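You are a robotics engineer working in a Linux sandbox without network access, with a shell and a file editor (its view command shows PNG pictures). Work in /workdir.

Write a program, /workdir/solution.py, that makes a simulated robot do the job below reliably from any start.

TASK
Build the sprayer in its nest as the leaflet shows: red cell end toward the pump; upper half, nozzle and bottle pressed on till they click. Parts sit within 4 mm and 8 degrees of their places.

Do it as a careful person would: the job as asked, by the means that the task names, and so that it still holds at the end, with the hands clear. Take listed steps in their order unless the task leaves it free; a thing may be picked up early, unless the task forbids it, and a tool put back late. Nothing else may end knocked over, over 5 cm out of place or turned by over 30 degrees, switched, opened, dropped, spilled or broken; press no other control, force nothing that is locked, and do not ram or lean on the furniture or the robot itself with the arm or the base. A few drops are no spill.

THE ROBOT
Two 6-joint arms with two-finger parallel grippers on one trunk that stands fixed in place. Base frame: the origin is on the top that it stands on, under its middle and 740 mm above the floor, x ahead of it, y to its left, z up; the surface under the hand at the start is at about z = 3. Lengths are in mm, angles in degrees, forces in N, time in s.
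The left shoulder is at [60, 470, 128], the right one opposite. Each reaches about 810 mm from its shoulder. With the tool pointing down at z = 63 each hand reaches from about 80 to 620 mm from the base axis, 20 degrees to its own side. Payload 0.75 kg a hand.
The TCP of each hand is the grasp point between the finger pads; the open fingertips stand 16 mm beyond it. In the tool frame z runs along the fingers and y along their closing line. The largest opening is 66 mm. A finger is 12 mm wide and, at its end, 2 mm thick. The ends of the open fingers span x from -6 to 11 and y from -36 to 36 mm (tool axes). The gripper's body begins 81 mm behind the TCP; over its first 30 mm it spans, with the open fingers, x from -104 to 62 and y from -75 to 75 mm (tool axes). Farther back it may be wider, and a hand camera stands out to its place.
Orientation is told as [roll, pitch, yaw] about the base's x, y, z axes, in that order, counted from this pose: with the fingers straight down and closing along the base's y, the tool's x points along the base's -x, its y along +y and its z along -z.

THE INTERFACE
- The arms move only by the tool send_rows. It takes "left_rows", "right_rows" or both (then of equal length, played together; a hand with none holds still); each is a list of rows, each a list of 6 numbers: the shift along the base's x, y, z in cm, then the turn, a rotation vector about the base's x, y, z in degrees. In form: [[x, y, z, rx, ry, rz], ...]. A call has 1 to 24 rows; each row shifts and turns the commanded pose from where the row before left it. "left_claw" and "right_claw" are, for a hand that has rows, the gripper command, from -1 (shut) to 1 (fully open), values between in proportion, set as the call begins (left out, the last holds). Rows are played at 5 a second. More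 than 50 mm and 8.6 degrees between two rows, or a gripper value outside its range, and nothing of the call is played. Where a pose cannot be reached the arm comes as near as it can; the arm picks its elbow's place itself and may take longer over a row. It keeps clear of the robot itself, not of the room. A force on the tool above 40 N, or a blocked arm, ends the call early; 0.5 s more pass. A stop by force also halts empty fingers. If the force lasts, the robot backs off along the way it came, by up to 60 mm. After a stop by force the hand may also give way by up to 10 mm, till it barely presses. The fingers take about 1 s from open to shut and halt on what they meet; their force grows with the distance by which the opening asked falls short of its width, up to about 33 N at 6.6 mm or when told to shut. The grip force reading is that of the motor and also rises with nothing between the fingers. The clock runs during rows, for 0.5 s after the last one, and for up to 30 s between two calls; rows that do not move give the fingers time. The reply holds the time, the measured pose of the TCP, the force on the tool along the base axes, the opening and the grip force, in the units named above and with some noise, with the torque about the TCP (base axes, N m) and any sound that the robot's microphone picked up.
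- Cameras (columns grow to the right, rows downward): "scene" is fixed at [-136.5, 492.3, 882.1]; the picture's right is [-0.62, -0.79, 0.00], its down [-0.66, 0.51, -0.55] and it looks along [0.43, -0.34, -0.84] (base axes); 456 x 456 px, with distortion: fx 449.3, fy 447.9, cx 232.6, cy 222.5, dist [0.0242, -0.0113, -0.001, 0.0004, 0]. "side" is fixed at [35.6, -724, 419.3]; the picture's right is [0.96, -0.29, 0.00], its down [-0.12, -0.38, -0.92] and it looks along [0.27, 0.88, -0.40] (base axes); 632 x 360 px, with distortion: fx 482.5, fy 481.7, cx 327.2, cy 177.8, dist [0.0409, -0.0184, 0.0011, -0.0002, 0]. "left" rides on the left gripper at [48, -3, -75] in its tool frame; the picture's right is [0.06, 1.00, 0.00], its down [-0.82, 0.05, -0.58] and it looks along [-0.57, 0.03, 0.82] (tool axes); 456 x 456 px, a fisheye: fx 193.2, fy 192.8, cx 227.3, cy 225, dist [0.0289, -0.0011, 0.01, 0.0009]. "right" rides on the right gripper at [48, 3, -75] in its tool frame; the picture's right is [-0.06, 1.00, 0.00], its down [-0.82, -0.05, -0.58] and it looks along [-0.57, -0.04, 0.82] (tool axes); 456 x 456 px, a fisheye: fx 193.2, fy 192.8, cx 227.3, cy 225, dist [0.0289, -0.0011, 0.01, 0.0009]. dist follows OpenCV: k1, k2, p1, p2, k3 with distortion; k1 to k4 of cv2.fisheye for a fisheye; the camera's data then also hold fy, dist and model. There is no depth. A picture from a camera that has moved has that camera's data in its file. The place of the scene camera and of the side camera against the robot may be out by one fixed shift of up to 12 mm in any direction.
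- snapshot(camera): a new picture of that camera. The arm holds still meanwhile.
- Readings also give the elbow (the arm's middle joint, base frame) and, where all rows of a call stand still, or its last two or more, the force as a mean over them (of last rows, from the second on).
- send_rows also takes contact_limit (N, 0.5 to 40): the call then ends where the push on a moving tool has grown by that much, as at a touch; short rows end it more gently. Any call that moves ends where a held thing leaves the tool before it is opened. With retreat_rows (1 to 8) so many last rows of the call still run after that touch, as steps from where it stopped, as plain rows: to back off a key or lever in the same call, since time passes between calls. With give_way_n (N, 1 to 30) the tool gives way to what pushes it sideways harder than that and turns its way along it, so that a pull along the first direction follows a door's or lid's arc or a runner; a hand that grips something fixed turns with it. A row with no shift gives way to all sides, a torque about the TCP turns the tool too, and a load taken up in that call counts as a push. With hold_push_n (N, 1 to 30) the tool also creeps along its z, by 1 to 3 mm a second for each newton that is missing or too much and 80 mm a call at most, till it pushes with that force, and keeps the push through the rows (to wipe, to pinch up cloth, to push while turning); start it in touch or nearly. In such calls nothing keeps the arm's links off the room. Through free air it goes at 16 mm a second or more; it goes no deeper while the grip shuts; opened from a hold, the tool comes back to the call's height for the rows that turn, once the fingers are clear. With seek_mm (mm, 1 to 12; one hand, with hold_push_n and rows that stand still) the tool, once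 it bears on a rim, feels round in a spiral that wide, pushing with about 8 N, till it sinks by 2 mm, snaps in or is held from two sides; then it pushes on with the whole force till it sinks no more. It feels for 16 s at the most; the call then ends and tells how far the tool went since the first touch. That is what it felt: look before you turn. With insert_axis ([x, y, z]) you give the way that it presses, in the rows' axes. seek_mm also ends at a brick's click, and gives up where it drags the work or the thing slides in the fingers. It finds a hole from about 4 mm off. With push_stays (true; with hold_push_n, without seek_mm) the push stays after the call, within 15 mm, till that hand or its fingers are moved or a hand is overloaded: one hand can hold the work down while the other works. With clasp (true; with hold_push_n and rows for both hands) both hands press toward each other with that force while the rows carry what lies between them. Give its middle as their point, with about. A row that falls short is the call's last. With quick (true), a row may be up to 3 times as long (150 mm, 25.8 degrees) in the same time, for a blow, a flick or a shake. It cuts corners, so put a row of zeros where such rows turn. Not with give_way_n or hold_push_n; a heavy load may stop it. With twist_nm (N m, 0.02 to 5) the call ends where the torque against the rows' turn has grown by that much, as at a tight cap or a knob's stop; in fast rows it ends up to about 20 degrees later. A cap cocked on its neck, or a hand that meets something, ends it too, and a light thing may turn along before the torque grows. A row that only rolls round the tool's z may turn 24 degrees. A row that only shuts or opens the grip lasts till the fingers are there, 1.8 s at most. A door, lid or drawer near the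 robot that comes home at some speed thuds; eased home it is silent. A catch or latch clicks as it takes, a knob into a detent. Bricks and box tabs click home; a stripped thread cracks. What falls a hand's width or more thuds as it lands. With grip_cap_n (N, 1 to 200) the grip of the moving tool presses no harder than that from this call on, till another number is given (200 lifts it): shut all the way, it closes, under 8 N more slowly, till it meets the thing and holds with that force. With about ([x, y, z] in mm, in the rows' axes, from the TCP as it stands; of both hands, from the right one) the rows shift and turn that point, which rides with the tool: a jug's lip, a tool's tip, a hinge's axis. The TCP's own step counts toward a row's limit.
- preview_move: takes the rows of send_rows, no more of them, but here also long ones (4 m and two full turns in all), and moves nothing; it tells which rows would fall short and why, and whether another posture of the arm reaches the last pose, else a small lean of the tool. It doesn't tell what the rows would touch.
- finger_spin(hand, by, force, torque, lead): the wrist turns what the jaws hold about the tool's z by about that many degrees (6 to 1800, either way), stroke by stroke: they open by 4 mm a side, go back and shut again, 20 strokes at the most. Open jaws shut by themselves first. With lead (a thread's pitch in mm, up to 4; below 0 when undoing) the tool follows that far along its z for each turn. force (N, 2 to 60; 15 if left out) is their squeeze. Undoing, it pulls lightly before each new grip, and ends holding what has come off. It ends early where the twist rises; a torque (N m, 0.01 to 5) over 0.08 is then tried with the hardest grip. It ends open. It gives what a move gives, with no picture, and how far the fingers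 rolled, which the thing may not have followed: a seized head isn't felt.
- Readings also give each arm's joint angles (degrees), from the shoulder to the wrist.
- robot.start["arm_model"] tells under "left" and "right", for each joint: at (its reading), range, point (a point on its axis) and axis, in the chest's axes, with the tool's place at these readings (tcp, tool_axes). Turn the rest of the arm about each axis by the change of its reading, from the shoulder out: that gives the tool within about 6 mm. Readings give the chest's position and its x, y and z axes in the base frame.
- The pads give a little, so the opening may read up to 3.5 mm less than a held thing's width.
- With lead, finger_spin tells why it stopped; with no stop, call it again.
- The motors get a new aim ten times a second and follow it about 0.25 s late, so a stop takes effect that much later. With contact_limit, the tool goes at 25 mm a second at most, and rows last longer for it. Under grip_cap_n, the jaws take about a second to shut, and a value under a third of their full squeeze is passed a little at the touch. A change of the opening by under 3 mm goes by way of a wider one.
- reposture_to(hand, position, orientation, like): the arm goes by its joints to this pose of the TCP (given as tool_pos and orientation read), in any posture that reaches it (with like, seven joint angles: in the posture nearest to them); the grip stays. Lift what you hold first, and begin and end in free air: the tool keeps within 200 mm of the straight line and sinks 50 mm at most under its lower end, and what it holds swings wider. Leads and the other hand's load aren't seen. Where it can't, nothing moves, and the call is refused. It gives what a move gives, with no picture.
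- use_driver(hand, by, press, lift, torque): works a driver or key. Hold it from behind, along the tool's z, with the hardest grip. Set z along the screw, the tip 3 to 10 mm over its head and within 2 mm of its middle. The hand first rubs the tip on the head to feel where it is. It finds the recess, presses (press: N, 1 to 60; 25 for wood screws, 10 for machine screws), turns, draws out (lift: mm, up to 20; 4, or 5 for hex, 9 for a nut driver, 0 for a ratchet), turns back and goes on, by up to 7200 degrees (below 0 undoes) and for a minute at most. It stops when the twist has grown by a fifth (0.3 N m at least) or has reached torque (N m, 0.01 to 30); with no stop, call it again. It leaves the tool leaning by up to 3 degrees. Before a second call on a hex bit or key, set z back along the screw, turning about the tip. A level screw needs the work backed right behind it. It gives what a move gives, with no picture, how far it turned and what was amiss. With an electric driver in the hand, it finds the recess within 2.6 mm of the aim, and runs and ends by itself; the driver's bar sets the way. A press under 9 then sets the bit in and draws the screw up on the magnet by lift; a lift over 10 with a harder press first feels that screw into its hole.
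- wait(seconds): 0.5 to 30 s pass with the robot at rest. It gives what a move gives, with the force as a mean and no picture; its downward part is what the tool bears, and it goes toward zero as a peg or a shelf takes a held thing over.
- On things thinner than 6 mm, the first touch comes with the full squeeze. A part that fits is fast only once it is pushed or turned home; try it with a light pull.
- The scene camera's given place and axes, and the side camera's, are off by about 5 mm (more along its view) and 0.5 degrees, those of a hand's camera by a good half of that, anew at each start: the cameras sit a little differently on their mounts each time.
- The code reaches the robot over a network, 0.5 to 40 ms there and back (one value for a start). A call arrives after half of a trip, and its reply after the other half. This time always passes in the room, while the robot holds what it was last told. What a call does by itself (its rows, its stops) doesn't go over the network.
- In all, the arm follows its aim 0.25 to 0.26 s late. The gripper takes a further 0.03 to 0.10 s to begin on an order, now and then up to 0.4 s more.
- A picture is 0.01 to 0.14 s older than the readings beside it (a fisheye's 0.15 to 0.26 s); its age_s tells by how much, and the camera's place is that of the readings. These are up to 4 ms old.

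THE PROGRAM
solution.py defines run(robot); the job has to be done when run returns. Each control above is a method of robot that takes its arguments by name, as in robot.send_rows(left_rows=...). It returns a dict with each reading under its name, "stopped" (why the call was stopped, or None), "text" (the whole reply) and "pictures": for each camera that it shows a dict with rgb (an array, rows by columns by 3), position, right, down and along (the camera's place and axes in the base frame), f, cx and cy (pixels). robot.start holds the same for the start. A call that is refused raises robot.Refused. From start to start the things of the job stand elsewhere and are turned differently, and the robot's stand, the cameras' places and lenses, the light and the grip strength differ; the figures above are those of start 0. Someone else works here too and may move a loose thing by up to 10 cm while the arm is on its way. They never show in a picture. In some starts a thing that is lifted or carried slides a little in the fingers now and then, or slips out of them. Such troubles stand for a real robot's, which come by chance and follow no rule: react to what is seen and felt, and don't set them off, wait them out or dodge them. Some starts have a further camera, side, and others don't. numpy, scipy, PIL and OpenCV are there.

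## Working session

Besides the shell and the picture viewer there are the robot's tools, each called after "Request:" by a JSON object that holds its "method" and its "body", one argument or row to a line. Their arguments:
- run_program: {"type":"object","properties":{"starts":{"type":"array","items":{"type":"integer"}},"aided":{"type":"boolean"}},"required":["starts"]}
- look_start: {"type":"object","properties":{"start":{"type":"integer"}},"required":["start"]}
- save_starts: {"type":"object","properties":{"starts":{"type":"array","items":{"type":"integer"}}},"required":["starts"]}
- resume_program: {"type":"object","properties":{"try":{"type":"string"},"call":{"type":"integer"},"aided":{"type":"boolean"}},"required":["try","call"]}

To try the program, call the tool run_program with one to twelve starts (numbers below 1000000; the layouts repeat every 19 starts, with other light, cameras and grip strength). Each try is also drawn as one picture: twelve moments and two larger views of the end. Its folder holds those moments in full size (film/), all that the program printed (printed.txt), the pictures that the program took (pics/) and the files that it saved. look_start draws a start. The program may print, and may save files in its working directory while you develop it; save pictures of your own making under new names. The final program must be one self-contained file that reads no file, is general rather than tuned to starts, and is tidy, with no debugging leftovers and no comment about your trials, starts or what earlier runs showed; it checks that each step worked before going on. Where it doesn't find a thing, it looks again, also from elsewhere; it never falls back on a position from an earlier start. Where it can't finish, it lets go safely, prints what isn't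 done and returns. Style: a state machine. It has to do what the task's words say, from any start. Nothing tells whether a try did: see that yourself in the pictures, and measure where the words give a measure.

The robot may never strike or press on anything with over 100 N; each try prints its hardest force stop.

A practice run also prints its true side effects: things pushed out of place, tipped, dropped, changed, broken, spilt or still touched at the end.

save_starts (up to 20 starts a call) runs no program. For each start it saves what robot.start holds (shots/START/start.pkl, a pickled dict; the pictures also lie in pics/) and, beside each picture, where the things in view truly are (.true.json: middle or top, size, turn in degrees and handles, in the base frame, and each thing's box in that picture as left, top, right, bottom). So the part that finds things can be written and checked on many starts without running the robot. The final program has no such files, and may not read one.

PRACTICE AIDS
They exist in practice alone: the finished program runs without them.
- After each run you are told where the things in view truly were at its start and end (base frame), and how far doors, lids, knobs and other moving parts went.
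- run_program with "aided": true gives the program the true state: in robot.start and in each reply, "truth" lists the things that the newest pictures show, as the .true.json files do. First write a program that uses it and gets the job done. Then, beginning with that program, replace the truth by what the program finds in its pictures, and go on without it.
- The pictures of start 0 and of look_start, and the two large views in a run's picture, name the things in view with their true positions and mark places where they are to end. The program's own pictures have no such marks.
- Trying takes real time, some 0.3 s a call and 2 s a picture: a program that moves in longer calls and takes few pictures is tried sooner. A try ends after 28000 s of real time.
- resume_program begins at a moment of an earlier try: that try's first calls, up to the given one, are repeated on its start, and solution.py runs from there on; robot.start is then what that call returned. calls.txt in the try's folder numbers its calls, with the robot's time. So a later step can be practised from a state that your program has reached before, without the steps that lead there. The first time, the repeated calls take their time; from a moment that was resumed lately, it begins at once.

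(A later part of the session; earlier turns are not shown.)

```bash
cd /workdir && ls && diff -rq src src_060; cmp solution.py solution_060.py && wc -l src/* && cat src/a_* src/b_*
```

```text
__pycache__
dev
fin.sh
mk.sh
mont.py
old
pics
runs
shots
solution.py
solution_060.py
src
src_044
src_046
src_048
src_049
src_050
src_051
src_054
src_055
src_057
src_059
src_059b
src_060
start0
v.png
v2.png
x1.py
   146 src/a_geom.py
    88 src/b_shapes.py
   271 src/c_vision.py
   242 src/d_arm.py
   128 src/e_parts.py
   473 src/f_cell.py
   594 src/g_job.py
  1942 total
"""Builds the sprayer in its nest.

The hand cameras find each part by its outline; one filter keeps the poses of all things and the errors of the arms'
readings. A state machine (class Job) takes the parts in the leaflet's order:

    take_bearings -> choose -> find -> choose
                     choose -> move_aside, unroll -> park -> choose     a part is in the way or lies awkwardly
                     choose -> fetch -> lay    -> release -> check      lower half
                                        bed    -> check (-> nudge)      cell, pump
                                        slot   -> release -> check      collar, muzzle plate, switch panel
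                                        close  -> release -> check -> press      upper half, after inspect
                                        push   -> release -> check      nozzle, bottle
                     choose -> review (-> centre) -> withdraw

A step that fails leads to recover, and too many of them on one part to give_up and withdraw.
"""
import itertools
import math

import cv2
import numpy as np
from scipy.spatial import ConvexHull
from scipy.spatial.transform import Rotation

RAD = math.pi / 180
DOWN = np.diag([-1.0, 1.0, -1.0, 1.0])


# ---------------------------------------------------------------- geometry (mm, degrees)

def frame(place=(0, 0, 0), turn=(0, 0, 0)):
    """A pose from a place and a rotation vector."""
    pose = np.eye(4)
    pose[:3, :3] = cv2.Rodrigues(np.asarray(turn, float) * RAD)[0]
    pose[:3, 3] = place
    return pose


def spin(x=0.0, y=0.0, z=0.0):
    return frame(turn=(x, y, z))


def inv(pose):
    back = np.eye(4)
    back[:3, :3] = pose[:3, :3].T
    back[:3, 3] = -pose[:3, :3].T @ pose[:3, 3]
    return back


def carry(pose, points):
    return np.asarray(points, float) @ pose[:3, :3].T + pose[:3, 3]


def gap(to, start):
    """Shift and rotation vector, in the base axes, that lead from one pose to another."""
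    turn = Rotation.from_matrix(to[:3, :3] @ start[:3, :3].T).as_rotvec() / RAD
    return np.r_[to[:3, 3] - start[:3, 3], turn]


def moved(pose, step):
    """The pose shifted and, given six numbers, also turned about itself, in the base axes."""
    new = pose.copy()
    new[:3, 3] += step[:3]
    if len(step) > 3:
        new[:3, :3] = frame(turn=step[3:])[:3, :3] @ pose[:3, :3]
    return new


def raised(pose, height):
    return moved(pose, (0, 0, height))


def norm(vectors):
    return np.linalg.norm(vectors, axis=-1)


def unit(vectors):
    return vectors / np.maximum(norm(vectors), 1e-9)[..., None]


def heading(pose):
    return math.atan2(pose[1, 0], pose[0, 0]) / RAD


def box(x0, x1, y0, y1, z0, z1):
    return np.array([[x, y, z] for x in (x0, x1) for y in (y0, y1) for z in (z0, z1)], float)


def lathe(axis, *rings, centre=(0, 0, 0)):
    """A round body about the x (0) or y (1) axis, from (station, radius) pairs."""
    angle = np.arange(24) * 15 * RAD
    points = np.vstack([np.c_[np.full(24, at), r * np.cos(angle), r * np.sin(angle)] for at, r in rings])
    return (points[:, [1, 0, 2]] if axis else points) + centre


class Shape:
    """A body made of convex solids, each with the tint that sets it off from its background."""

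    def __init__(self, *solids):
        self.solids, self.tints = solids, np.array([tint for tint, _ in solids])
        self.points = np.vstack([points for _, points in solids])
        planes, edges, first, count = [], [], [0], 0
        for number, (_, points) in enumerate(solids):
            hull = ConvexHull(points)
            _, kept, face = np.unique(hull.equations.round(5), axis=0, return_index=True, return_inverse=True)
            face = face.ravel() + first[-1]
            for i, (corners, beside) in enumerate(zip(hull.simplices + count, hull.neighbors)):
                edges += [(corners[k - 1], corners[k - 2], face[i], face[j], number)
                          for k, j in enumerate(beside) if face[i] < face[j]]
            planes.append(hull.equations[kept])
            first.append(first[-1] + len(kept))
            count += len(points)
        self.planes, self.edges, self.first = np.vstack(planes), np.array(edges), first[:-1]

    def outline(self, eye, spacing):
        """Points spread over the solids' outlines as seen from the eye, their outward directions and solids."""
        facing = self.planes[:, :3] @ eye + self.planes[:, 3] > 0
        edges = self.edges[(facing[self.edges[:, 2]] != facing[self.edges[:, 3]])
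                           & (self.tints[self.edges[:, 4]] != '')]
        a, b = self.points[edges[:, 0]], self.points[edges[:, 1]]
        length = norm(unit(b - eye) - unit(a - eye))
        reach = np.r_[0, np.cumsum(length)]
        along = np.arange(spacing / 2, reach[-1], spacing)
        i = np.searchsorted(reach, along) - 1
        share = (along - reach[i]) / length[i]
        points = a[i] + (b[i] - a[i]) * share[:, None]
        out = unit(np.cross(b[i] - a[i], points - eye))
        bulge = self.planes[edges[i, 2], :3] + self.planes[edges[i, 3], :3]
        return points, out * np.sign((out * bulge).sum(1))[:, None], edges[i, 4]

    def pierced(self, eye, points, margin=0.0):
        """Where the ray to each point enters each solid, as a share of its length; inf where it misses."""
        rate = (points - eye) @ self.planes[:, :3].T
        at = (margin - self.planes[:, 3] - self.planes[:, :3] @ eye) / np.where(np.abs(rate) < 1e-9, 1e-9, rate)
        enter = np.maximum.reduceat(np.where(rate <= -1e-9, at, 0), self.first, axis=1)
        leave = np.minimum.reduceat(np.where(rate > -1e-9, at, np.inf), self.first, axis=1)
        return np.where(enter < leave, enter, np.inf)

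    def from_above(self, pose, count=90):
        """The outline of the body in this pose as it shows from straight above: points, outward directions, tints."""
        eye = carry(inv(pose), pose[:3, 3] + [0, 0, 3000])
        points, out, solids = self.outline(eye, np.ptp(self.points, axis=0).max() / 3000 / 40)
        tints, depth = self.tints[solids], self.pierced(eye, points + out)
        shows = np.flatnonzero(~(((tints[:, None] == self.tints) & np.isfinite(depth)) | (depth < 1)).any(1))
        shows = shows[np.linspace(0, len(shows) - 1, min(count, len(shows))).astype(int)]
        return carry(pose, points[shows]), out[shows] @ pose[:3, :3].T, tints[shows]


# ---------------------------------------------------------------- shapes of the things, in their own frames

def finger_shape(opening):
    """Both fingers in the tool frame: a wedge at the end of each, and an envelope of the rest."""
    tip = [[-1.7, 0.1, 15.4], [7.7, 0.1, 15.4], [-1.7, 2.6, 15.4], [7.7, 2.6, 15.4],
           [-20, 5.2, -35], [15, 5.2, -35], [-20, 24.3, -35], [17.8, 24.3, -35]]
    root = [[-9, 7.5, 0], [10.6, 7.5, 0], [-21, 4, -33], [-32, 4, -70], [25, 4, -70], [-32, 42, -70], [25, 42, -70],
            [18, 28, -33]]
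    return Shape(*[(tint, (np.array(points) + [0, opening / 2, 0]) * [1, side, 1]) for side in (-1, 1)
                   for tint, points in (('dark', tip), ('', root), ('', box(-30, 19, 22, 90, -80, -35)))])


def slab(length, width, height, centre=(0, 0, 0)):
    """A grey plate; the skirt leaves out its lower edges, which lie in shade."""
    x, y = length / 2, width / 2
    return [('grey', box(-x, x, -y, y, 0, height) + centre), ('', box(-x - 2, x + 2, -y - 2, y + 2, 0, 1) + centre)]


def post(x, y, angle):
    """One of the nest's chamfered posts, by the middle of its inner face and the way that it stands off."""
    profile = [(0, 8), (7.1, 8), (7.1, 25.8), (3, 25.8), (0, 22.8)]
    return 'dark', carry(frame((x, y, 0), (0, 0, angle)),
                         [[out, side, z] for out, z in profile for side in (-5.6, 5.6)])


def oval(angles, width, height, power):
    """Points (x, z) on a rounded oval."""
    wave = np.c_[np.cos(angles * RAD), np.sin(angles * RAD)]
    return np.sign(wave) * np.abs(wave) ** (2 / power) * [width, height]


def trough(outer, inner, y0, y1):
    """A thin wall between two (x, z) curves, drawn out along y, as convex strips."""
    return [np.array([[x, y, z] for x, z in np.r_[outer[i:i + 2], inner[i:i + 2]] for y in (y0, y1)])
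            for i in range(len(outer) - 1)]


def housing(side, depth, power, profile, *extras):
    """A housing half, below (-1) or above (1) the parting plane: barrel along y, handle toward -x."""
    angles = np.linspace(0, 180, 11)
    solids = trough(oval(angles, 31, depth, power), oval(angles, 28.5, depth - 2.5, power), -99.8, 99.8)
    angles = np.linspace(0, 180, 7)
    solids += [carry(frame((0, -58.2, 0), (0, 0, 90)), strip)
               for strip in trough(oval(angles, 14, 14, 2), oval(angles, 13, 13, 2), 26, 34.5)]
    outer = np.array([(-30, 88.8), (-85.5, 92.4), (-143.6, 96.4), (-149.4, 95), (-149.8, 31.4), (-145, 20.2),
                      (-136.4, 11.6), (-123.4, 8.1), (-75, 5.1), (-30, 2.2)])
    inner = np.array([(-30, 53), (-61.4, 56.4), (-121, 59.2), (-131.5, 55.5), (-135.2, 39.5), (-131.1, 30.4),
                      (-124, 24), (-110.8, 22), (-75, 20.4), (-30, 18.6)])
    across = unit(outer - inner)
    for i in range(len(outer) - 1):
        solids.append(np.array([[*point, z] for inset, z in profile for k in (i, i + 1)
                                for point in (outer[k] - inset * across[k], inner[k] + inset * across[k])]))
    solids.append(np.array([[x, y, z] for inset, z in profile for x in (-30, inset - 43) for y in (10, 70)]))
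    for y, fillet in ((54, -6), (19.2, 7.4)):
        solids.append(np.array([[*point, z] for point in ((-43, y), (-43 - abs(fillet), y), (-43, y + fillet))
                                for _, z in profile[:2]]))
    return Shape(*[('shell', solid * [1, 1, side]) for solid in solids + list(extras)])


def end_plate(half_thickness):
    rim = oval(np.arange(28) * 360 / 28, 28.1, 16.8, 2.46)
    return 'white', np.array([[x, y, z] for x, z in rim for y in (-half_thickness, half_thickness)])


NEST_AND_TRAY = Shape(*slab(220.4, 240.2, 8), *slab(269.1, 179.3, 6, (20, -245.6, 0)),
                      ('dark', box(-85.6, 8, 64.4, 88, 8, 13.4)), ('dark', box(-66.4, 7.7, 9.3, 15.9, 8, 13.4)),
                      post(90.6, 89.3, 0), post(90.4, -82.1, 0), post(25.8, -86.2, 180),
                      post(-5.9, 2.3, -90), post(-79.9, 98.2, 90), post(-93.2, 59.9, 180))
LOWER = housing(-1, 17.9, 2.5, [(-0.2, 0), (0.1, 1), (5, 13.5)], box(29, 32.6, -11.7, 79.6, 0, 3.4))
UPPER = housing(1, 18.9, 2.74, [(0.2, 0), (0.4, 10.7), (1.5, 12.6)])
CLOSED = Shape(*LOWER.solids, *[(tint, points + [0, 0, 0.8]) for tint, points in UPPER.solids])
CELL = Shape(('cell', lathe(0, (-24.3, 7), (24.3, 7))))
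PUMP = Shape(('any', lathe(0, (-30, 11.4), (-29, 12.2), (1, 12.2))),
             ('white', lathe(0, (1, 12.5), (28.5, 12.5), (29.5, 11.5))),
             ('dark', lathe(0, (20, 12.6), (22, 12.6))))
PIPES = Shape(('', lathe(0, (-30, 12.4), (29.5, 12.4))),
              ('white', lathe(0, (28, 2.2), (40.3, 2.2), centre=(0, 5.1, 4.2))),
              ('any', lathe(0, (28, 2.9), (46, 2.9), centre=(0, -3.2, 0.9))),
              ('any', lathe(0, (45.4, 5.3), (59, 5.3), (62.6, 3.8), centre=(0, -3.2, 0.9))))
COLLAR = Shape(('white', lathe(0, (-11.3, 12.2), (11.3, 12.2))), ('white', lathe(0, (-11.3, 13.2), (-8.3, 13.2))),
               ('white', lathe(0, (8.3, 13.2), (11.3, 13.2))))
MUZZLE = Shape(end_plate(2.4), ('white', lathe(1, (-2.4, 3.9), (-9.7, 3.9), (-10.7, 2.9))))
PANEL = Shape(end_plate(3.0))
NOZZLE = Shape(('blue', lathe(1, (10, 8.45), (-6.7, 8.45), (-9.8, 5.6), (-10.1, 1.5))))
BOTTLE = Shape(('pale', lathe(0, (-54.5, 16), (-51, 18), (18.8, 18), (30.4, 9.4))),
               ('pale', lathe(0, (30.4, 9.4), (52.3, 9.4), (53.8, 8.2))))
```

```bash
cd /workdir && cat src/c_* src/d_*
```

```text
# ---------------------------------------------------------------- pictures and what they tell

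class View:
    """One picture of a hand's fisheye camera."""

    def __init__(self, picture):
        self.rgb = cv2.GaussianBlur(picture['rgb'].astype(np.float32), (0, 0), 0.5)
        self.focal = np.array([picture['f'], picture['fy']])
        self.centre = np.array([picture['cx'], picture['cy']])
        self.dist = np.array(picture['dist'])
        u, _, v = np.linalg.svd(np.array([picture['right'], picture['down'], picture['along']]).T)
        self.told = frame(picture['position'])
        self.told[:3, :3] = u @ v
        self.pose = self.told
        red, green, blue = cv2.split(self.rgb + 8)
        cool = 2 * (blue - red) / (blue + red)
        self.tints = {'dark': -np.log(red + green + blue + 70), 'white': blue / 128, 'shell': blue / 128,
                      'grey': cool, 'blue': cool, 'pale': blue / 128 + 3 * cool, 'cream': red / 128 - 2 * cool,
                      'cell': (red + blue - 2 * green) / 250, 'any': cv2.merge([green / 128, cool * 2])}

    def pixels(self, points):
        local = carry(inv(self.pose), points)
        off = np.maximum(norm(local[..., :2]), 1e-9)
        angle = np.arctan2(off, local[..., 2])
        bent = angle * np.polyval(np.r_[self.dist[::-1], 1], angle ** 2)
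        return self.centre + self.focal * local[..., :2] * (bent / off)[..., None]

    def covers(self, pixels):
        """Whether pixels lie in the lens's circle and above the gripper's body."""
        off = pixels - self.centre
        return (norm(off) < 1.1 * self.focal[0]) & (off[..., 1] < 0.6 * self.focal[1])

    def edges(self, pixels, normals, tints, span):
        """How far along each normal the nearest clear fall of its tint lies; nan where there is none."""
        steps = np.arange(-span - 1, span + 1.01, 0.5)
        found = np.full(len(pixels), np.nan)
        for tint in set(tints):
            i = np.flatnonzero(tints == tint)
            line = pixels[i, None] + normals[i, None] * steps[None, :, None]
            side = normals[i, None, ::-1] * [1, -1]
            level = sum(cv2.remap(self.tints[tint], (line + k * side).astype(np.float32), None, cv2.INTER_LINEAR)
                        for k in (-1, 0, 1)) / 3
            fall = level[:, :-2] - level[:, 2:]
            fall = (norm(fall) if tint == 'any' else fall) * self.covers(line[:, 1:-1])
            peak = (fall[:, 1:-1] >= fall[:, :-2]) & (fall[:, 1:-1] >= fall[:, 2:])
            merit = np.where(peak, fall[:, 1:-1], 0) * np.exp(-0.5 * (steps[2:-2] / (0.8 * span)) ** 2)
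            row, j = np.arange(len(i)), merit.argmax(1)
            a, b, c = fall[row, j], fall[row, j + 1], fall[row, j + 2]
            fine = np.clip(0.5 * (a - c) / np.minimum(a - 2 * b + c, -1e-9), -0.5, 0.5)
            found[i] = np.where(merit[row, j] > 0.04, steps[j + 2] + 0.5 * fine, np.nan)
        return found

    def sample(self, tint, points, blocked):
        """A tint at rows of points in space; nan where the picture does not show them."""
        pixels = self.pixels(points).astype(np.float32)
        shows = self.covers(pixels) & ~blocked(points.reshape(-1, 3)).reshape(points.shape[:2])
        return np.where(shows, cv2.remap(self.tints[tint], pixels, None, cv2.INTER_LINEAR), np.nan)

    def slopes(self, tint, ground):
        """For sixteen headings, how clearly a tint falls that way at each point of a level grid."""
        pixels = self.pixels(ground).astype(np.float32)
        headings = np.arange(16) * math.pi / 8
        fall = np.zeros((16, *ground.shape[:2]), np.float32)
        for plane in cv2.split(self.tints[tint]):
            plane = cv2.GaussianBlur(plane, (0, 0), 0.8)
            steep = np.hypot(*[cv2.Sobel(plane, -1, *order) for order in ((1, 0), (0, 1))]) / 8
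            steep, level = [cv2.remap(image, pixels, None, cv2.INTER_LINEAR) for image in (steep, plane)]
            bearing = np.arctan2(-cv2.Sobel(level, -1, 1, 0), -cv2.Sobel(level, -1, 0, 1))
            agree = np.cos(bearing - headings[:, None, None].astype(np.float32))
            agree = np.abs(agree) if tint == 'any' else np.maximum(agree, 0)
            fall = np.maximum(fall, agree ** 8 * np.clip(steep / 0.04 - 0.2, 0, 1))
        return np.array([cv2.dilate(image, np.ones((3, 3))) for image in fall * self.covers(pixels)])

    def spot(self, shape, rest, blocked, turns=None, count=6):
        """The poses, with their merits, at which the outline of a body lying like `rest` best matches the picture."""
        points, out, tints = shape.from_above(rest)
        middle = points.mean(0)
        radius = norm(points[:, :2] - middle[:2]).max()
        step = float(np.clip(radius / 22, 1.2, 3))
        cells = int(min(1.25 * self.pose[2, 3] + radius / 2, 200 * step) / step)
        ticks = np.arange(-cells, cells + 1) * step
        x, y = np.meshgrid(self.pose[0, 3] + ticks, self.pose[1, 3] + ticks, indexing='ij')
        ground = np.dstack([x, y, 0 * x + middle[2]])
        coarse = ground[::4, ::4]
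        hidden = blocked(coarse.reshape(-1, 3)).reshape(coarse.shape[:2]) | ~self.covers(self.pixels(coarse))
        hidden = np.kron(hidden, np.ones((4, 4), bool))[:len(x), :len(x)]
        pad = int(radius / step) + 2
        falls = {tint: np.pad(np.where(hidden, np.float32(0.2), self.slopes(tint, ground)),
                              ((0, 0), (pad, pad), (pad, pad)), constant_values=0.2) for tint in set(tints)}
        best, turned = np.zeros(x.shape, np.float32), np.zeros(x.shape)
        for turn in np.arange(*(turns or (0, 360)), min(2 * step / radius / RAD, 8)):
            swing = spin(z=turn)
            offsets = (carry(swing, points - middle)[:, :2] / step).round().astype(int) + pad
            sectors = ((np.arctan2(out[:, 1], out[:, 0]) / RAD + turn) / 22.5).round().astype(int) % 16
            merit = np.zeros(x.shape, np.float32)
            for (i, j), sector, tint in zip(offsets, sectors, tints):
                merit += falls[tint][sector, i:i + len(x), j:j + len(x)]
            turned[merit > best], best = turn, np.maximum(merit, best)
        found = []
        for _ in range(count):
            i, j = np.unravel_index(cv2.GaussianBlur(best, (0, 0), 0.6).argmax(), best.shape)
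            pose = frame(ground[i, j], (0, 0, turned[i, j])) @ frame(-middle) @ rest
            found.append((float(best[i, j]) / len(points), pose))
            best[norm(ground - ground[i, j]) < 0.4 * radius] = 0
        return found


def support(normals):
    """How firmly edge points with these normals pin an outline down, both ways across the picture."""
    return math.sqrt(np.linalg.det(normals.T @ normals + 0.01 * len(normals) * np.eye(2)))


class Thing:
    """A body with its believed pose: in the base frame, or in the tool frame of the arm that holds it."""

    def __init__(self, name, shape, world):
        self.name, self.shape = name, shape
        self.own, self.holder, self.known = np.eye(4), None, False
        self.freedom, self.bed, self.least = np.ones(6), None, 0.0
        self.slot = world.enlist(np.ones(6))

    @property
    def pose(self):
        return self.holder.pose() @ self.own if self.holder else self.own

    def state(self):
        return self.own

    def restore(self, state, change):
        self.own = state @ frame(change[:3], change[3:])


class World:
    """One Kalman filter over the poses of all things and the errors of both arms' readings."""

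    def __init__(self):
        self.cov = np.zeros((0, 0))
        self.things, self.arms, self.clicks = [], [], 0

    def enlist(self, doubt):
        start = len(self.cov)
        self.cov = np.pad(self.cov, (0, len(doubt)))
        slot = np.arange(start, len(self.cov))
        self.cov[slot, slot] = np.square(doubt)
        return slot

    def add(self, name, shape):
        self.things.append(Thing(name, shape, self))
        return self.things[-1]

    def suppose(self, thing, pose, doubt, holder=None):
        """Believe a new pose, with this doubt along and about the thing's own axes."""
        thing.own, thing.holder, thing.known = pose, holder, True
        self.cov[thing.slot] = self.cov[:, thing.slot] = 0
        self.loosen(thing, doubt)

    def loosen(self, thing, doubt):
        self.cov[thing.slot, thing.slot] += np.square(doubt * thing.freedom)

    def hinge(self, thing, angle, doubt):
        """Believe that a held thing has swung between the pads by about this angle, and may have slid along them."""
        pad, axis = thing.holder.grip.point, thing.own[1, :3]
        thing.own = thing.own @ frame(pad, axis * angle) @ frame(-pad)
        slides = np.c_[thing.own[[0, 2], :3], np.zeros((2, 3))] / 2
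        ways = np.vstack([slides, np.r_[np.cross(pad, axis) * RAD, axis]]) * thing.freedom * doubt
        self.cov[np.ix_(thing.slot, thing.slot)] += ways.T @ ways

    def outline(self, view, thing, poses):
        """The points of a thing's outline that should show as edges, with their outward directions and tints.

        Also gives what share of the whole outline they are.
        """
        eye, pose = view.pose[:3, 3], poses[thing]
        size = np.ptp(thing.shape.points, axis=0).max() / norm(carry(pose, thing.shape.points.mean(0)) - eye)
        points, out, solids = thing.shape.outline(carry(inv(pose), eye), np.clip(size / 25, 0.008, 0.03))
        points, out, tints = carry(pose, points), out @ pose[:3, :3].T, thing.shape.tints[solids]
        probes, cues = points + out * 0.006 * norm(points - eye)[:, None], tints.astype(object)
        if thing.holder:
            cues[tints == 'white'] = 'any'

        def shown(other, among):
            back, margin = inv(poses[other]), 1.2 if other is not thing and other.holder else 0.0
            depth = other.shape.pierced(carry(back, eye), carry(back, probes[among]), margin)
            alike = (tints[among, None] == other.shape.tints) & np.isfinite(depth)
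            alike &= other is thing or not thing.holder
            on_grey = np.isfinite(depth.min(1)) & (other.shape.tints[depth.argmin(1)] == 'grey')
            cues[among[on_grey & (tints[among] == 'shell')]] = 'cream'
            return among[~(alike | (depth < 1)).any(1)]
        whole = shown(thing, np.arange(len(points)))
        shows = whole[view.covers(view.pixels(points[whole]))]
        for other in poses:
            if other is not thing and other is not thing.bed:
                shows = shown(other, shows)
        return (points[shows], out[shows], cues[shows]), len(shows) / max(len(whole), 1)

    def equations(self, view, arm, thing, sample, span, hint=None):
        """Misfits of a thing's outline in pixels, and how they change with each of the filter's unknowns."""
        points, out, tints = sample
        pixels = view.pixels(points)
        slope = np.stack([view.pixels(points + 0.1 * axis) - pixels for axis in np.eye(3)], 1) / 0.1
        run = np.einsum('ni,nij->nj', np.cross(out, unit(points - view.pose[:3, 3])), slope)
        normals = unit(run[:, ::-1] * [1, -1])
        normals *= np.sign(np.einsum('ni,nij,nj->n', out, slope, normals))[:, None]
        if hint is None:
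            misfit = view.edges(pixels, normals, tints, span)
        else:
            misfit = ((view.pixels(carry(view.pose @ hint @ inv(thing.pose), points)) - pixels) * normals).sum(1)
        pull = np.einsum('nij,nj->ni', slope, normals)
        rows = np.zeros((len(points), len(self.cov)))
        pose = thing.pose
        rows[:, thing.slot] = np.c_[pull @ pose[:3, :3], np.cross(points - pose[:3, 3], pull) @ pose[:3, :3] * RAD]
        for mover, sign in ((arm, -1), (thing.holder, 1)):
            if mover and thing.holder is not arm:
                twist = np.cross(points - mover.pose()[:3, 3], pull) * RAD
                rows[:, mover.slot] = sign * np.c_[pull, twist] @ mover.error_map()
        view.last = pixels  #DEV
        return misfit, rows, normals

    def fit(self, view, arm, things, hints=None):
        """Fit the things' outlines to a picture. Gives for each the share of its visible outline that was
        found, and the share that is visible. Hints are rough poses in the camera's frame to start from.
        """
        owners = self.things + self.arms
        states = [owner.state() for owner in owners]
        change, size = np.zeros(len(self.cov)), len(self.cov)
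        scores, info = {}, np.zeros((size, size))
        spans = {}
        for shrink in (8,) * 2 * bool(hints) + (1, 1, 0.7, 0.5, 0.35, 0.25, 0.15, 0, 0):
            view.pose = arm.pose() @ arm.mount
            poses = {thing: thing.pose for thing in self.things if thing.known}
            info, pull = np.zeros((size, size)), np.zeros(size)
            view.marks = []  #DEV
            for thing in things:
                sample, visible = self.outline(view, thing, poses)
                if len(sample[0]) < 8 or visible < thing.least:
                    scores[thing] = (0.0, 0.0)
                    continue
                if thing not in spans:
                    rows = self.equations(view, arm, thing, sample, 2)[1]
                    spans[thing] = min(2.5 * np.sqrt(((rows @ self.cov) * rows).sum(1).mean()), 14)
                span, hint = 2 + shrink * spans[thing], hints[thing] if shrink > 1 else None
                misfit, rows, normals = self.equations(view, arm, thing, sample, span, hint)
                view.marks.append((view.last, misfit))  #DEV
                scores[thing] = (support(normals[np.abs(misfit) < 1]) / support(normals), visible)
                spread, misfit = span / 4, np.nan_to_num(misfit, nan=1e3)
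                weight = (1 + (misfit / spread) ** 2) ** -1.5 / min(spread, 4) ** 2 * min(0.3, 30 / len(misfit))
                info += rows.T @ (rows * weight[:, None])
                pull += rows.T @ (weight * misfit)
            change = self.cov @ np.linalg.solve(np.eye(size) + info @ self.cov, pull + info @ change)
            for owner, state in zip(owners, states):
                owner.restore(state, change[owner.slot])
        cov = np.linalg.solve(np.eye(size) + self.cov @ info, self.cov)
        self.cov = (cov + cov.T) / 2
        view.pose = arm.pose() @ arm.mount
        return scores

    def listen(self, reply):
        """Keep count of the latches that are engaged."""
        heard = str(reply.get('heard'))
        self.clicks += heard.count('snap') - heard.count('pop')
        if reply.get('heard'): dbg('   HEARD', heard, self.clicks)  #DEV

    def memo(self):
        return self.cov.copy(), [owner.state() for owner in self.things + self.arms]

    def recall(self, memo):
        self.cov = memo[0].copy()
        for owner, state in zip(self.things + self.arms, memo[1]):
            owner.restore(state, np.zeros(len(owner.slot)))


# ---------------------------------------------------------------- the arms

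class Trouble(Exception):
    """A step did not go as it should."""


class Arm:
    """One arm: its kinematics, the errors of its readings, and moves that allow for its joints' friction."""

    JOINTS = [0, 1, 3, 4, 5, 6]
    DRIFT = np.array([1.2, 1.2, 1.2, 0.4, 0.4, 0.4])

    def __init__(self, robot, side, world):
        self.robot, self.side, self.world = robot, side, world
        start, model = robot.start, robot.start['arm_model'][side]
        chest = np.array(start['chest position']).round()
        self.zero = np.array(model['at'])[self.JOINTS]
        self.range = np.array(model['range'])[self.JOINTS]
        self.pivots = np.array(model['point'])[self.JOINTS] + chest
        self.axes = unit(np.array(model['axis'])[self.JOINTS])
        u, _, v = np.linalg.svd(np.array(model['tool_axes']).T)
        self.rest = frame(np.array(model['tcp']) + chest)
        self.rest[:3, :3] = u @ v
        self.q, self.aim, self.sag = self.zero.copy(), self.zero.copy(), np.zeros(6)
        self.error = np.zeros(12)
        self.slot = world.enlist(np.r_[np.full(6, 1.3), self.DRIFT])
        world.arms.append(self)
        self.fingers = world.add(side + ' fingers', None)
        world.suppose(self.fingers, np.eye(4), np.zeros(6), self)
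        self.opening, self.held, self.grip, self.hold = None, None, None, None
        self.take(start)
        self.told_mount = inv(self.chain(self.q)[0]) @ View(start['pictures'][side]).told
        self.mount = self.told_mount

    @property
    def friction(self):
        """By how many degrees each joint trails its command; the shoulder's friction grows with the reach."""
        reach = norm(self.chain(self.q)[0][:2, 3] - self.pivots[0, :2])
        return np.array([0.15, 0.15 + 0.00135 * reach, 0.31, 0.16, 0.16, 0.15])

    def chain(self, q):
        """The tool's pose at these joint angles, and its change per degree of each joint."""
        link, pivots, axes = np.eye(4), [], []
        for pivot, axis, angle in zip(self.pivots, self.axes, q - self.zero):
            pivots.append(carry(link, pivot))
            axes.append(link[:3, :3] @ axis)
            joint = frame(turn=axis * angle)
            joint[:3, 3] = pivot - joint[:3, :3] @ pivot
            link = link @ joint
        tool = link @ self.rest
        return tool, np.c_[np.cross(axes, tool[:3, 3] - pivots) * RAD, axes].T

    def solve(self, tool, q):
        """Joint angles near q that give this pose by the readings, or None."""
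        weight = np.array([1, 1, 1, 3, 3, 3.0])
        for _ in range(30):
            now, slope = self.chain(q)
            miss, slope = gap(tool, now) * weight, slope * weight[:, None]
            if norm(miss) < 0.005:
                return q
            step = np.linalg.solve(slope.T @ slope + 0.002 * np.eye(6), slope.T @ miss)
            q = q + step * min(1, 25 / np.abs(step).max())
        return None

    def posture(self, tool, margin=0.0):
        """Joint angles, well within reach and clear of the stand, that truly put the tool at this pose, or None."""
        tool = moved(tool, -self.error[6:])
        out, now = tool[:3, 3] - 200 * tool[:3, 2] - self.pivots[1], self.rest[:3, 3] - self.pivots[1]
        if out[0] < 10 and abs(out[1]) > 410 and out[1] * self.pivots[0, 1] < 0:
            return None
        q = self.zero.copy()
        q[0] += (math.atan2(out[1], out[0]) - math.atan2(now[1], now[0])) / RAD * self.axes[0, 2]
        now, slope = self.chain(q)
        q[5] += gap(tool, now)[3:] @ slope[3:, 5]
        q = self.solve(tool, q)
        if q is None:
            return None
        q = (q - self.error[:6] + 180) % 360 - 180
        low = np.maximum(self.range[:, 0] + 3, [-180, -180, 19, -100, 15, -180])
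        low += margin * np.array([1, 1, 3.5, 1, 1, 1])
        fold = min(109 + norm(tool[:2, 3] - self.pivots[0, :2]) / 4, 160)
        high = np.minimum(self.range[:, 1] - 3, [180, 180, fold, 100, 180, 180]) - margin
        return q if (q > low).all() and (q < high).all() else None

    def pose(self, q=None):
        """Where the tool truly is, now or at other readings."""
        return moved(self.chain((self.q if q is None else q) + self.error[:6])[0], self.error[6:])

    def error_map(self):
        return np.c_[self.chain(self.q + self.error[:6])[1], np.eye(6)]

    def state(self):
        return self.error

    def restore(self, state, change):
        self.error = state + change

    def arrive(self, q):
        """Take a new reading of the posture; what was known of the local error fades with the way gone."""
        way, self.q = gap(self.chain(q)[0], self.chain(self.q)[0]), q
        keep = math.exp(-(norm(way[:3]) + 2 * norm(way[3:])) / 200)
        local, cov = self.slot[6:], self.world.cov
        self.error = self.error * np.repeat([1, keep], 6)
        cov[local] *= keep
        cov[:, local] *= keep
        cov[local, local] += self.DRIFT ** 2 * (1 - keep ** 2)

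    def take(self, reply):
        """Take in a reply; the readings of the joints and of the tool's pose make up for each other's rounding."""
        tool = frame(reply[self.side + '_tool_pos'])
        tool[:3, :3] = Rotation.from_euler('xyz', reply[self.side + '_orientation'], degrees=True).as_matrix()
        q = np.array(reply[self.side + '_joint angles'])[self.JOINTS]
        rough, slope = self.chain(q)
        self.arrive(q + np.linalg.solve(slope.T @ slope + 1.5 * np.eye(6), slope.T @ gap(tool @ DOWN, rough)))
        self.force = np.array(reply.get(self.side + '_mean force', reply[self.side + '_wrist_force']))
        self.world.listen(reply)
        opening = reply[self.side + '_opening']
        if self.opening is None or abs(opening - self.opening) > 0.3:
            self.opening, self.fingers.shape = opening, finger_shape(opening)

    def snap(self):
        reply = self.robot.snapshot(camera=self.side)
        self.world.listen(reply)
        view = View(reply['pictures'][self.side])
        q = self.solve(view.told @ inv(self.told_mount), self.q)
        self.arrive(self.q if q is None else q)
        local = self.slot[6:]
        self.world.cov[local, local] += (self.DRIFT * 0.25) ** 2
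        view.pose = self.pose() @ self.mount
        return view

    def sync(self):
        """Make the commanded pose a known one: where the tool is now."""
        tool = self.chain(self.q)[0]
        turn = Rotation.from_matrix((tool @ DOWN)[:3, :3]).as_euler('xyz', degrees=True)
        self.aim = self.q.copy()
        self.take(self.robot.reposture_to(hand=self.side, position=tool[:3, 3].tolist(), orientation=turn.tolist(),
                                          like=np.insert(self.q, 2, 0).tolist()))

    def play(self, aims, still=0, opening=None):
        """Command these joint angles one after the other, then stand still for some rows."""
        aims = [self.aim] + [q for a, b in zip([self.aim] + aims, aims) for q in self.ramp(a, b)]
        poses = [self.chain(q)[0] for q in aims]
        rows = [(gap(b, a) * [0.1, 0.1, 0.1, 1, 1, 1]).tolist() for a, b in zip(poses, poses[1:])] + [[0.0] * 6] * still
        claw = {} if opening is None else {self.side + '_claw': float(np.clip(opening / 33 - 1, -1, 1))}
        for first in range(0, len(rows), 24):
            reply = self.robot.send_rows(**{self.side + '_rows': rows[first:first + 24]}, **claw)
            self.take(reply)
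            if reply['stopped'] or 'out of reach' in reply['text']:
                dbg('CUT', self.side, reply['stopped'], [l for l in reply['text'].split('\n') if 'reach' in l])  #DEV
                self.sync()
                if not reply['stopped']:
                    self.play([aims[max(np.argmin(norm(np.array(aims) - self.q)) - 2, 0)]], 2)
                raise Trouble('the %s arm was stopped: %s' % (self.side, reply['stopped'] or 'out of reach'))
        self.aim = aims[-1]

    def line(self, start, goal, stride=35.0):
        """Joint angles on the way from one posture to another, with the tool on a straight line."""
        first = self.chain(start)[0]
        way = self.chain(goal)[0][:3, 3] - first[:3, 3]
        count = math.ceil(max(norm(way) / stride, np.abs(goal - start).max() / (stride / 5), 1))
        path = []
        for share in np.arange(1, count + 1) / count:
            q = start + (goal - start) * share
            tool = self.chain(q)[0]
            tool[:3, 3] = first[:3, 3] + way * share
            straight = self.solve(tool, q)
            path.append(q if straight is None else straight)
        return path

    def follow(self, path, still=0, learn=0.6, opening=None):
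        """Lead the joints along a path, each one ahead by its friction; learn their sag from what is left."""
        aims, slack, friction = [], self.aim - self.q - self.sag, self.friction
        for before, q in zip([self.q] + path, path):
            slack = np.where(np.abs(q - before) > 0.02, friction * np.sign(q - before), slack)
            aims.append(q + self.sag + slack)
        self.play(aims, still, opening)
        self.sag = self.sag + learn * np.clip(path[-1] - self.q, -2, 2)

    def ramp(self, start, end):
        """Joint aims from one to another, in steps that fit in a row."""
        way = gap(self.chain(end)[0], self.chain(start)[0])
        count = math.ceil(max(norm(way[:3]) / 46, norm(way[3:]) / 8, 1))
        return [start + (end - start) * share for share in np.arange(1, count + 1) / count]

    def trim(self, tool, weight):
        """One small move toward a pose, made with those joints alone that are worth breaking loose."""
        slope = self.error_map()[:, :6] * weight[:, None]
        miss = gap(tool, self.pose()) * weight
        best = None
        for choice in range(1, 64):
            loose = (choice >> np.arange(6)) & 1 > 0
            step = np.zeros(6)
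            step[loose] = np.linalg.lstsq(slope[:, loose], miss, rcond=None)[0]
            cost = np.sum((miss - slope @ step) ** 2) + np.sum((0.1 * slope[:, loose]) ** 2)
            if best is None or cost < best[0]:
                best = cost, loose, step
        _, loose, step = best
        goal = self.q + step
        self.play([np.where(loose, goal + self.sag + self.friction * np.sign(step), self.aim)], 1)
        self.sag = self.sag + 0.35 * np.clip(goal - self.q, -0.8, 0.8) * loose

    def settle(self, tool, within, weight=(1, 1, 0.3, 0.4, 0.4, 0.4), tries=10):
        """Trim until the tool is this near to a pose, or bears on something."""
        weight = np.array(weight)
        for i in range(tries):
            if norm(gap(tool, self.pose()) * weight) < within * (1 + i / tries) or self.force[2] > 12:
                break
            self.trim(tool, weight)
        dbg('   settle', i, gap(tool, self.pose()).round(1))  #DEV

    def go(self, tool, stride=35.0, still=0, **options):
        goal = self.posture(tool)
        if goal is None:
            raise Trouble('a pose is out of the %s arm\'s reach' % self.side)
        self.follow(self.line(self.q, goal, stride), still, **options)

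    def sweep(self, height):
        """The step that lifts the tool by this much along the arc about the shoulder."""
        arc = self.error_map()[:, 1]
        return arc / arc[2] * height

    def touch_down(self, depth, force):
        """Lower the tool by the shoulder alone, so that no other joint strays, till it bears with this force."""
        start, idle = self.pose()[2, 3], self.force[2]
        aim = self.aim.copy()
        aim[1] = max(aim[1], self.q[1] + self.sag[1] + 0.35)
        while start - self.pose()[2, 3] < depth:
            before, aim = self.pose()[2, 3], aim + [0, 0.27, 0, 0, 0, 0]
            self.play([aim], 2)
            lag = (aim - self.q - self.sag)[1] - self.friction[1]
            bears = self.force[2] - max(idle, 1) > force and lag > 0.1 or lag > 0.15 * force
            if bears and before - self.pose()[2, 3] < 0.4:
                break
        dbg('   touch', round(start - self.pose()[2, 3], 1), 'F', round(idle, 1), self.force[2], 'lag', (aim - self.q - self.sag)[1].round(1))  #DEV

    def ease(self, still=1, opening=None):
        """Stop pressing."""
        slack = np.clip(self.aim - self.q - self.sag, -0.6 * self.friction, 0.6 * self.friction)
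        self.play([self.q + self.sag + slack], still, opening)
```

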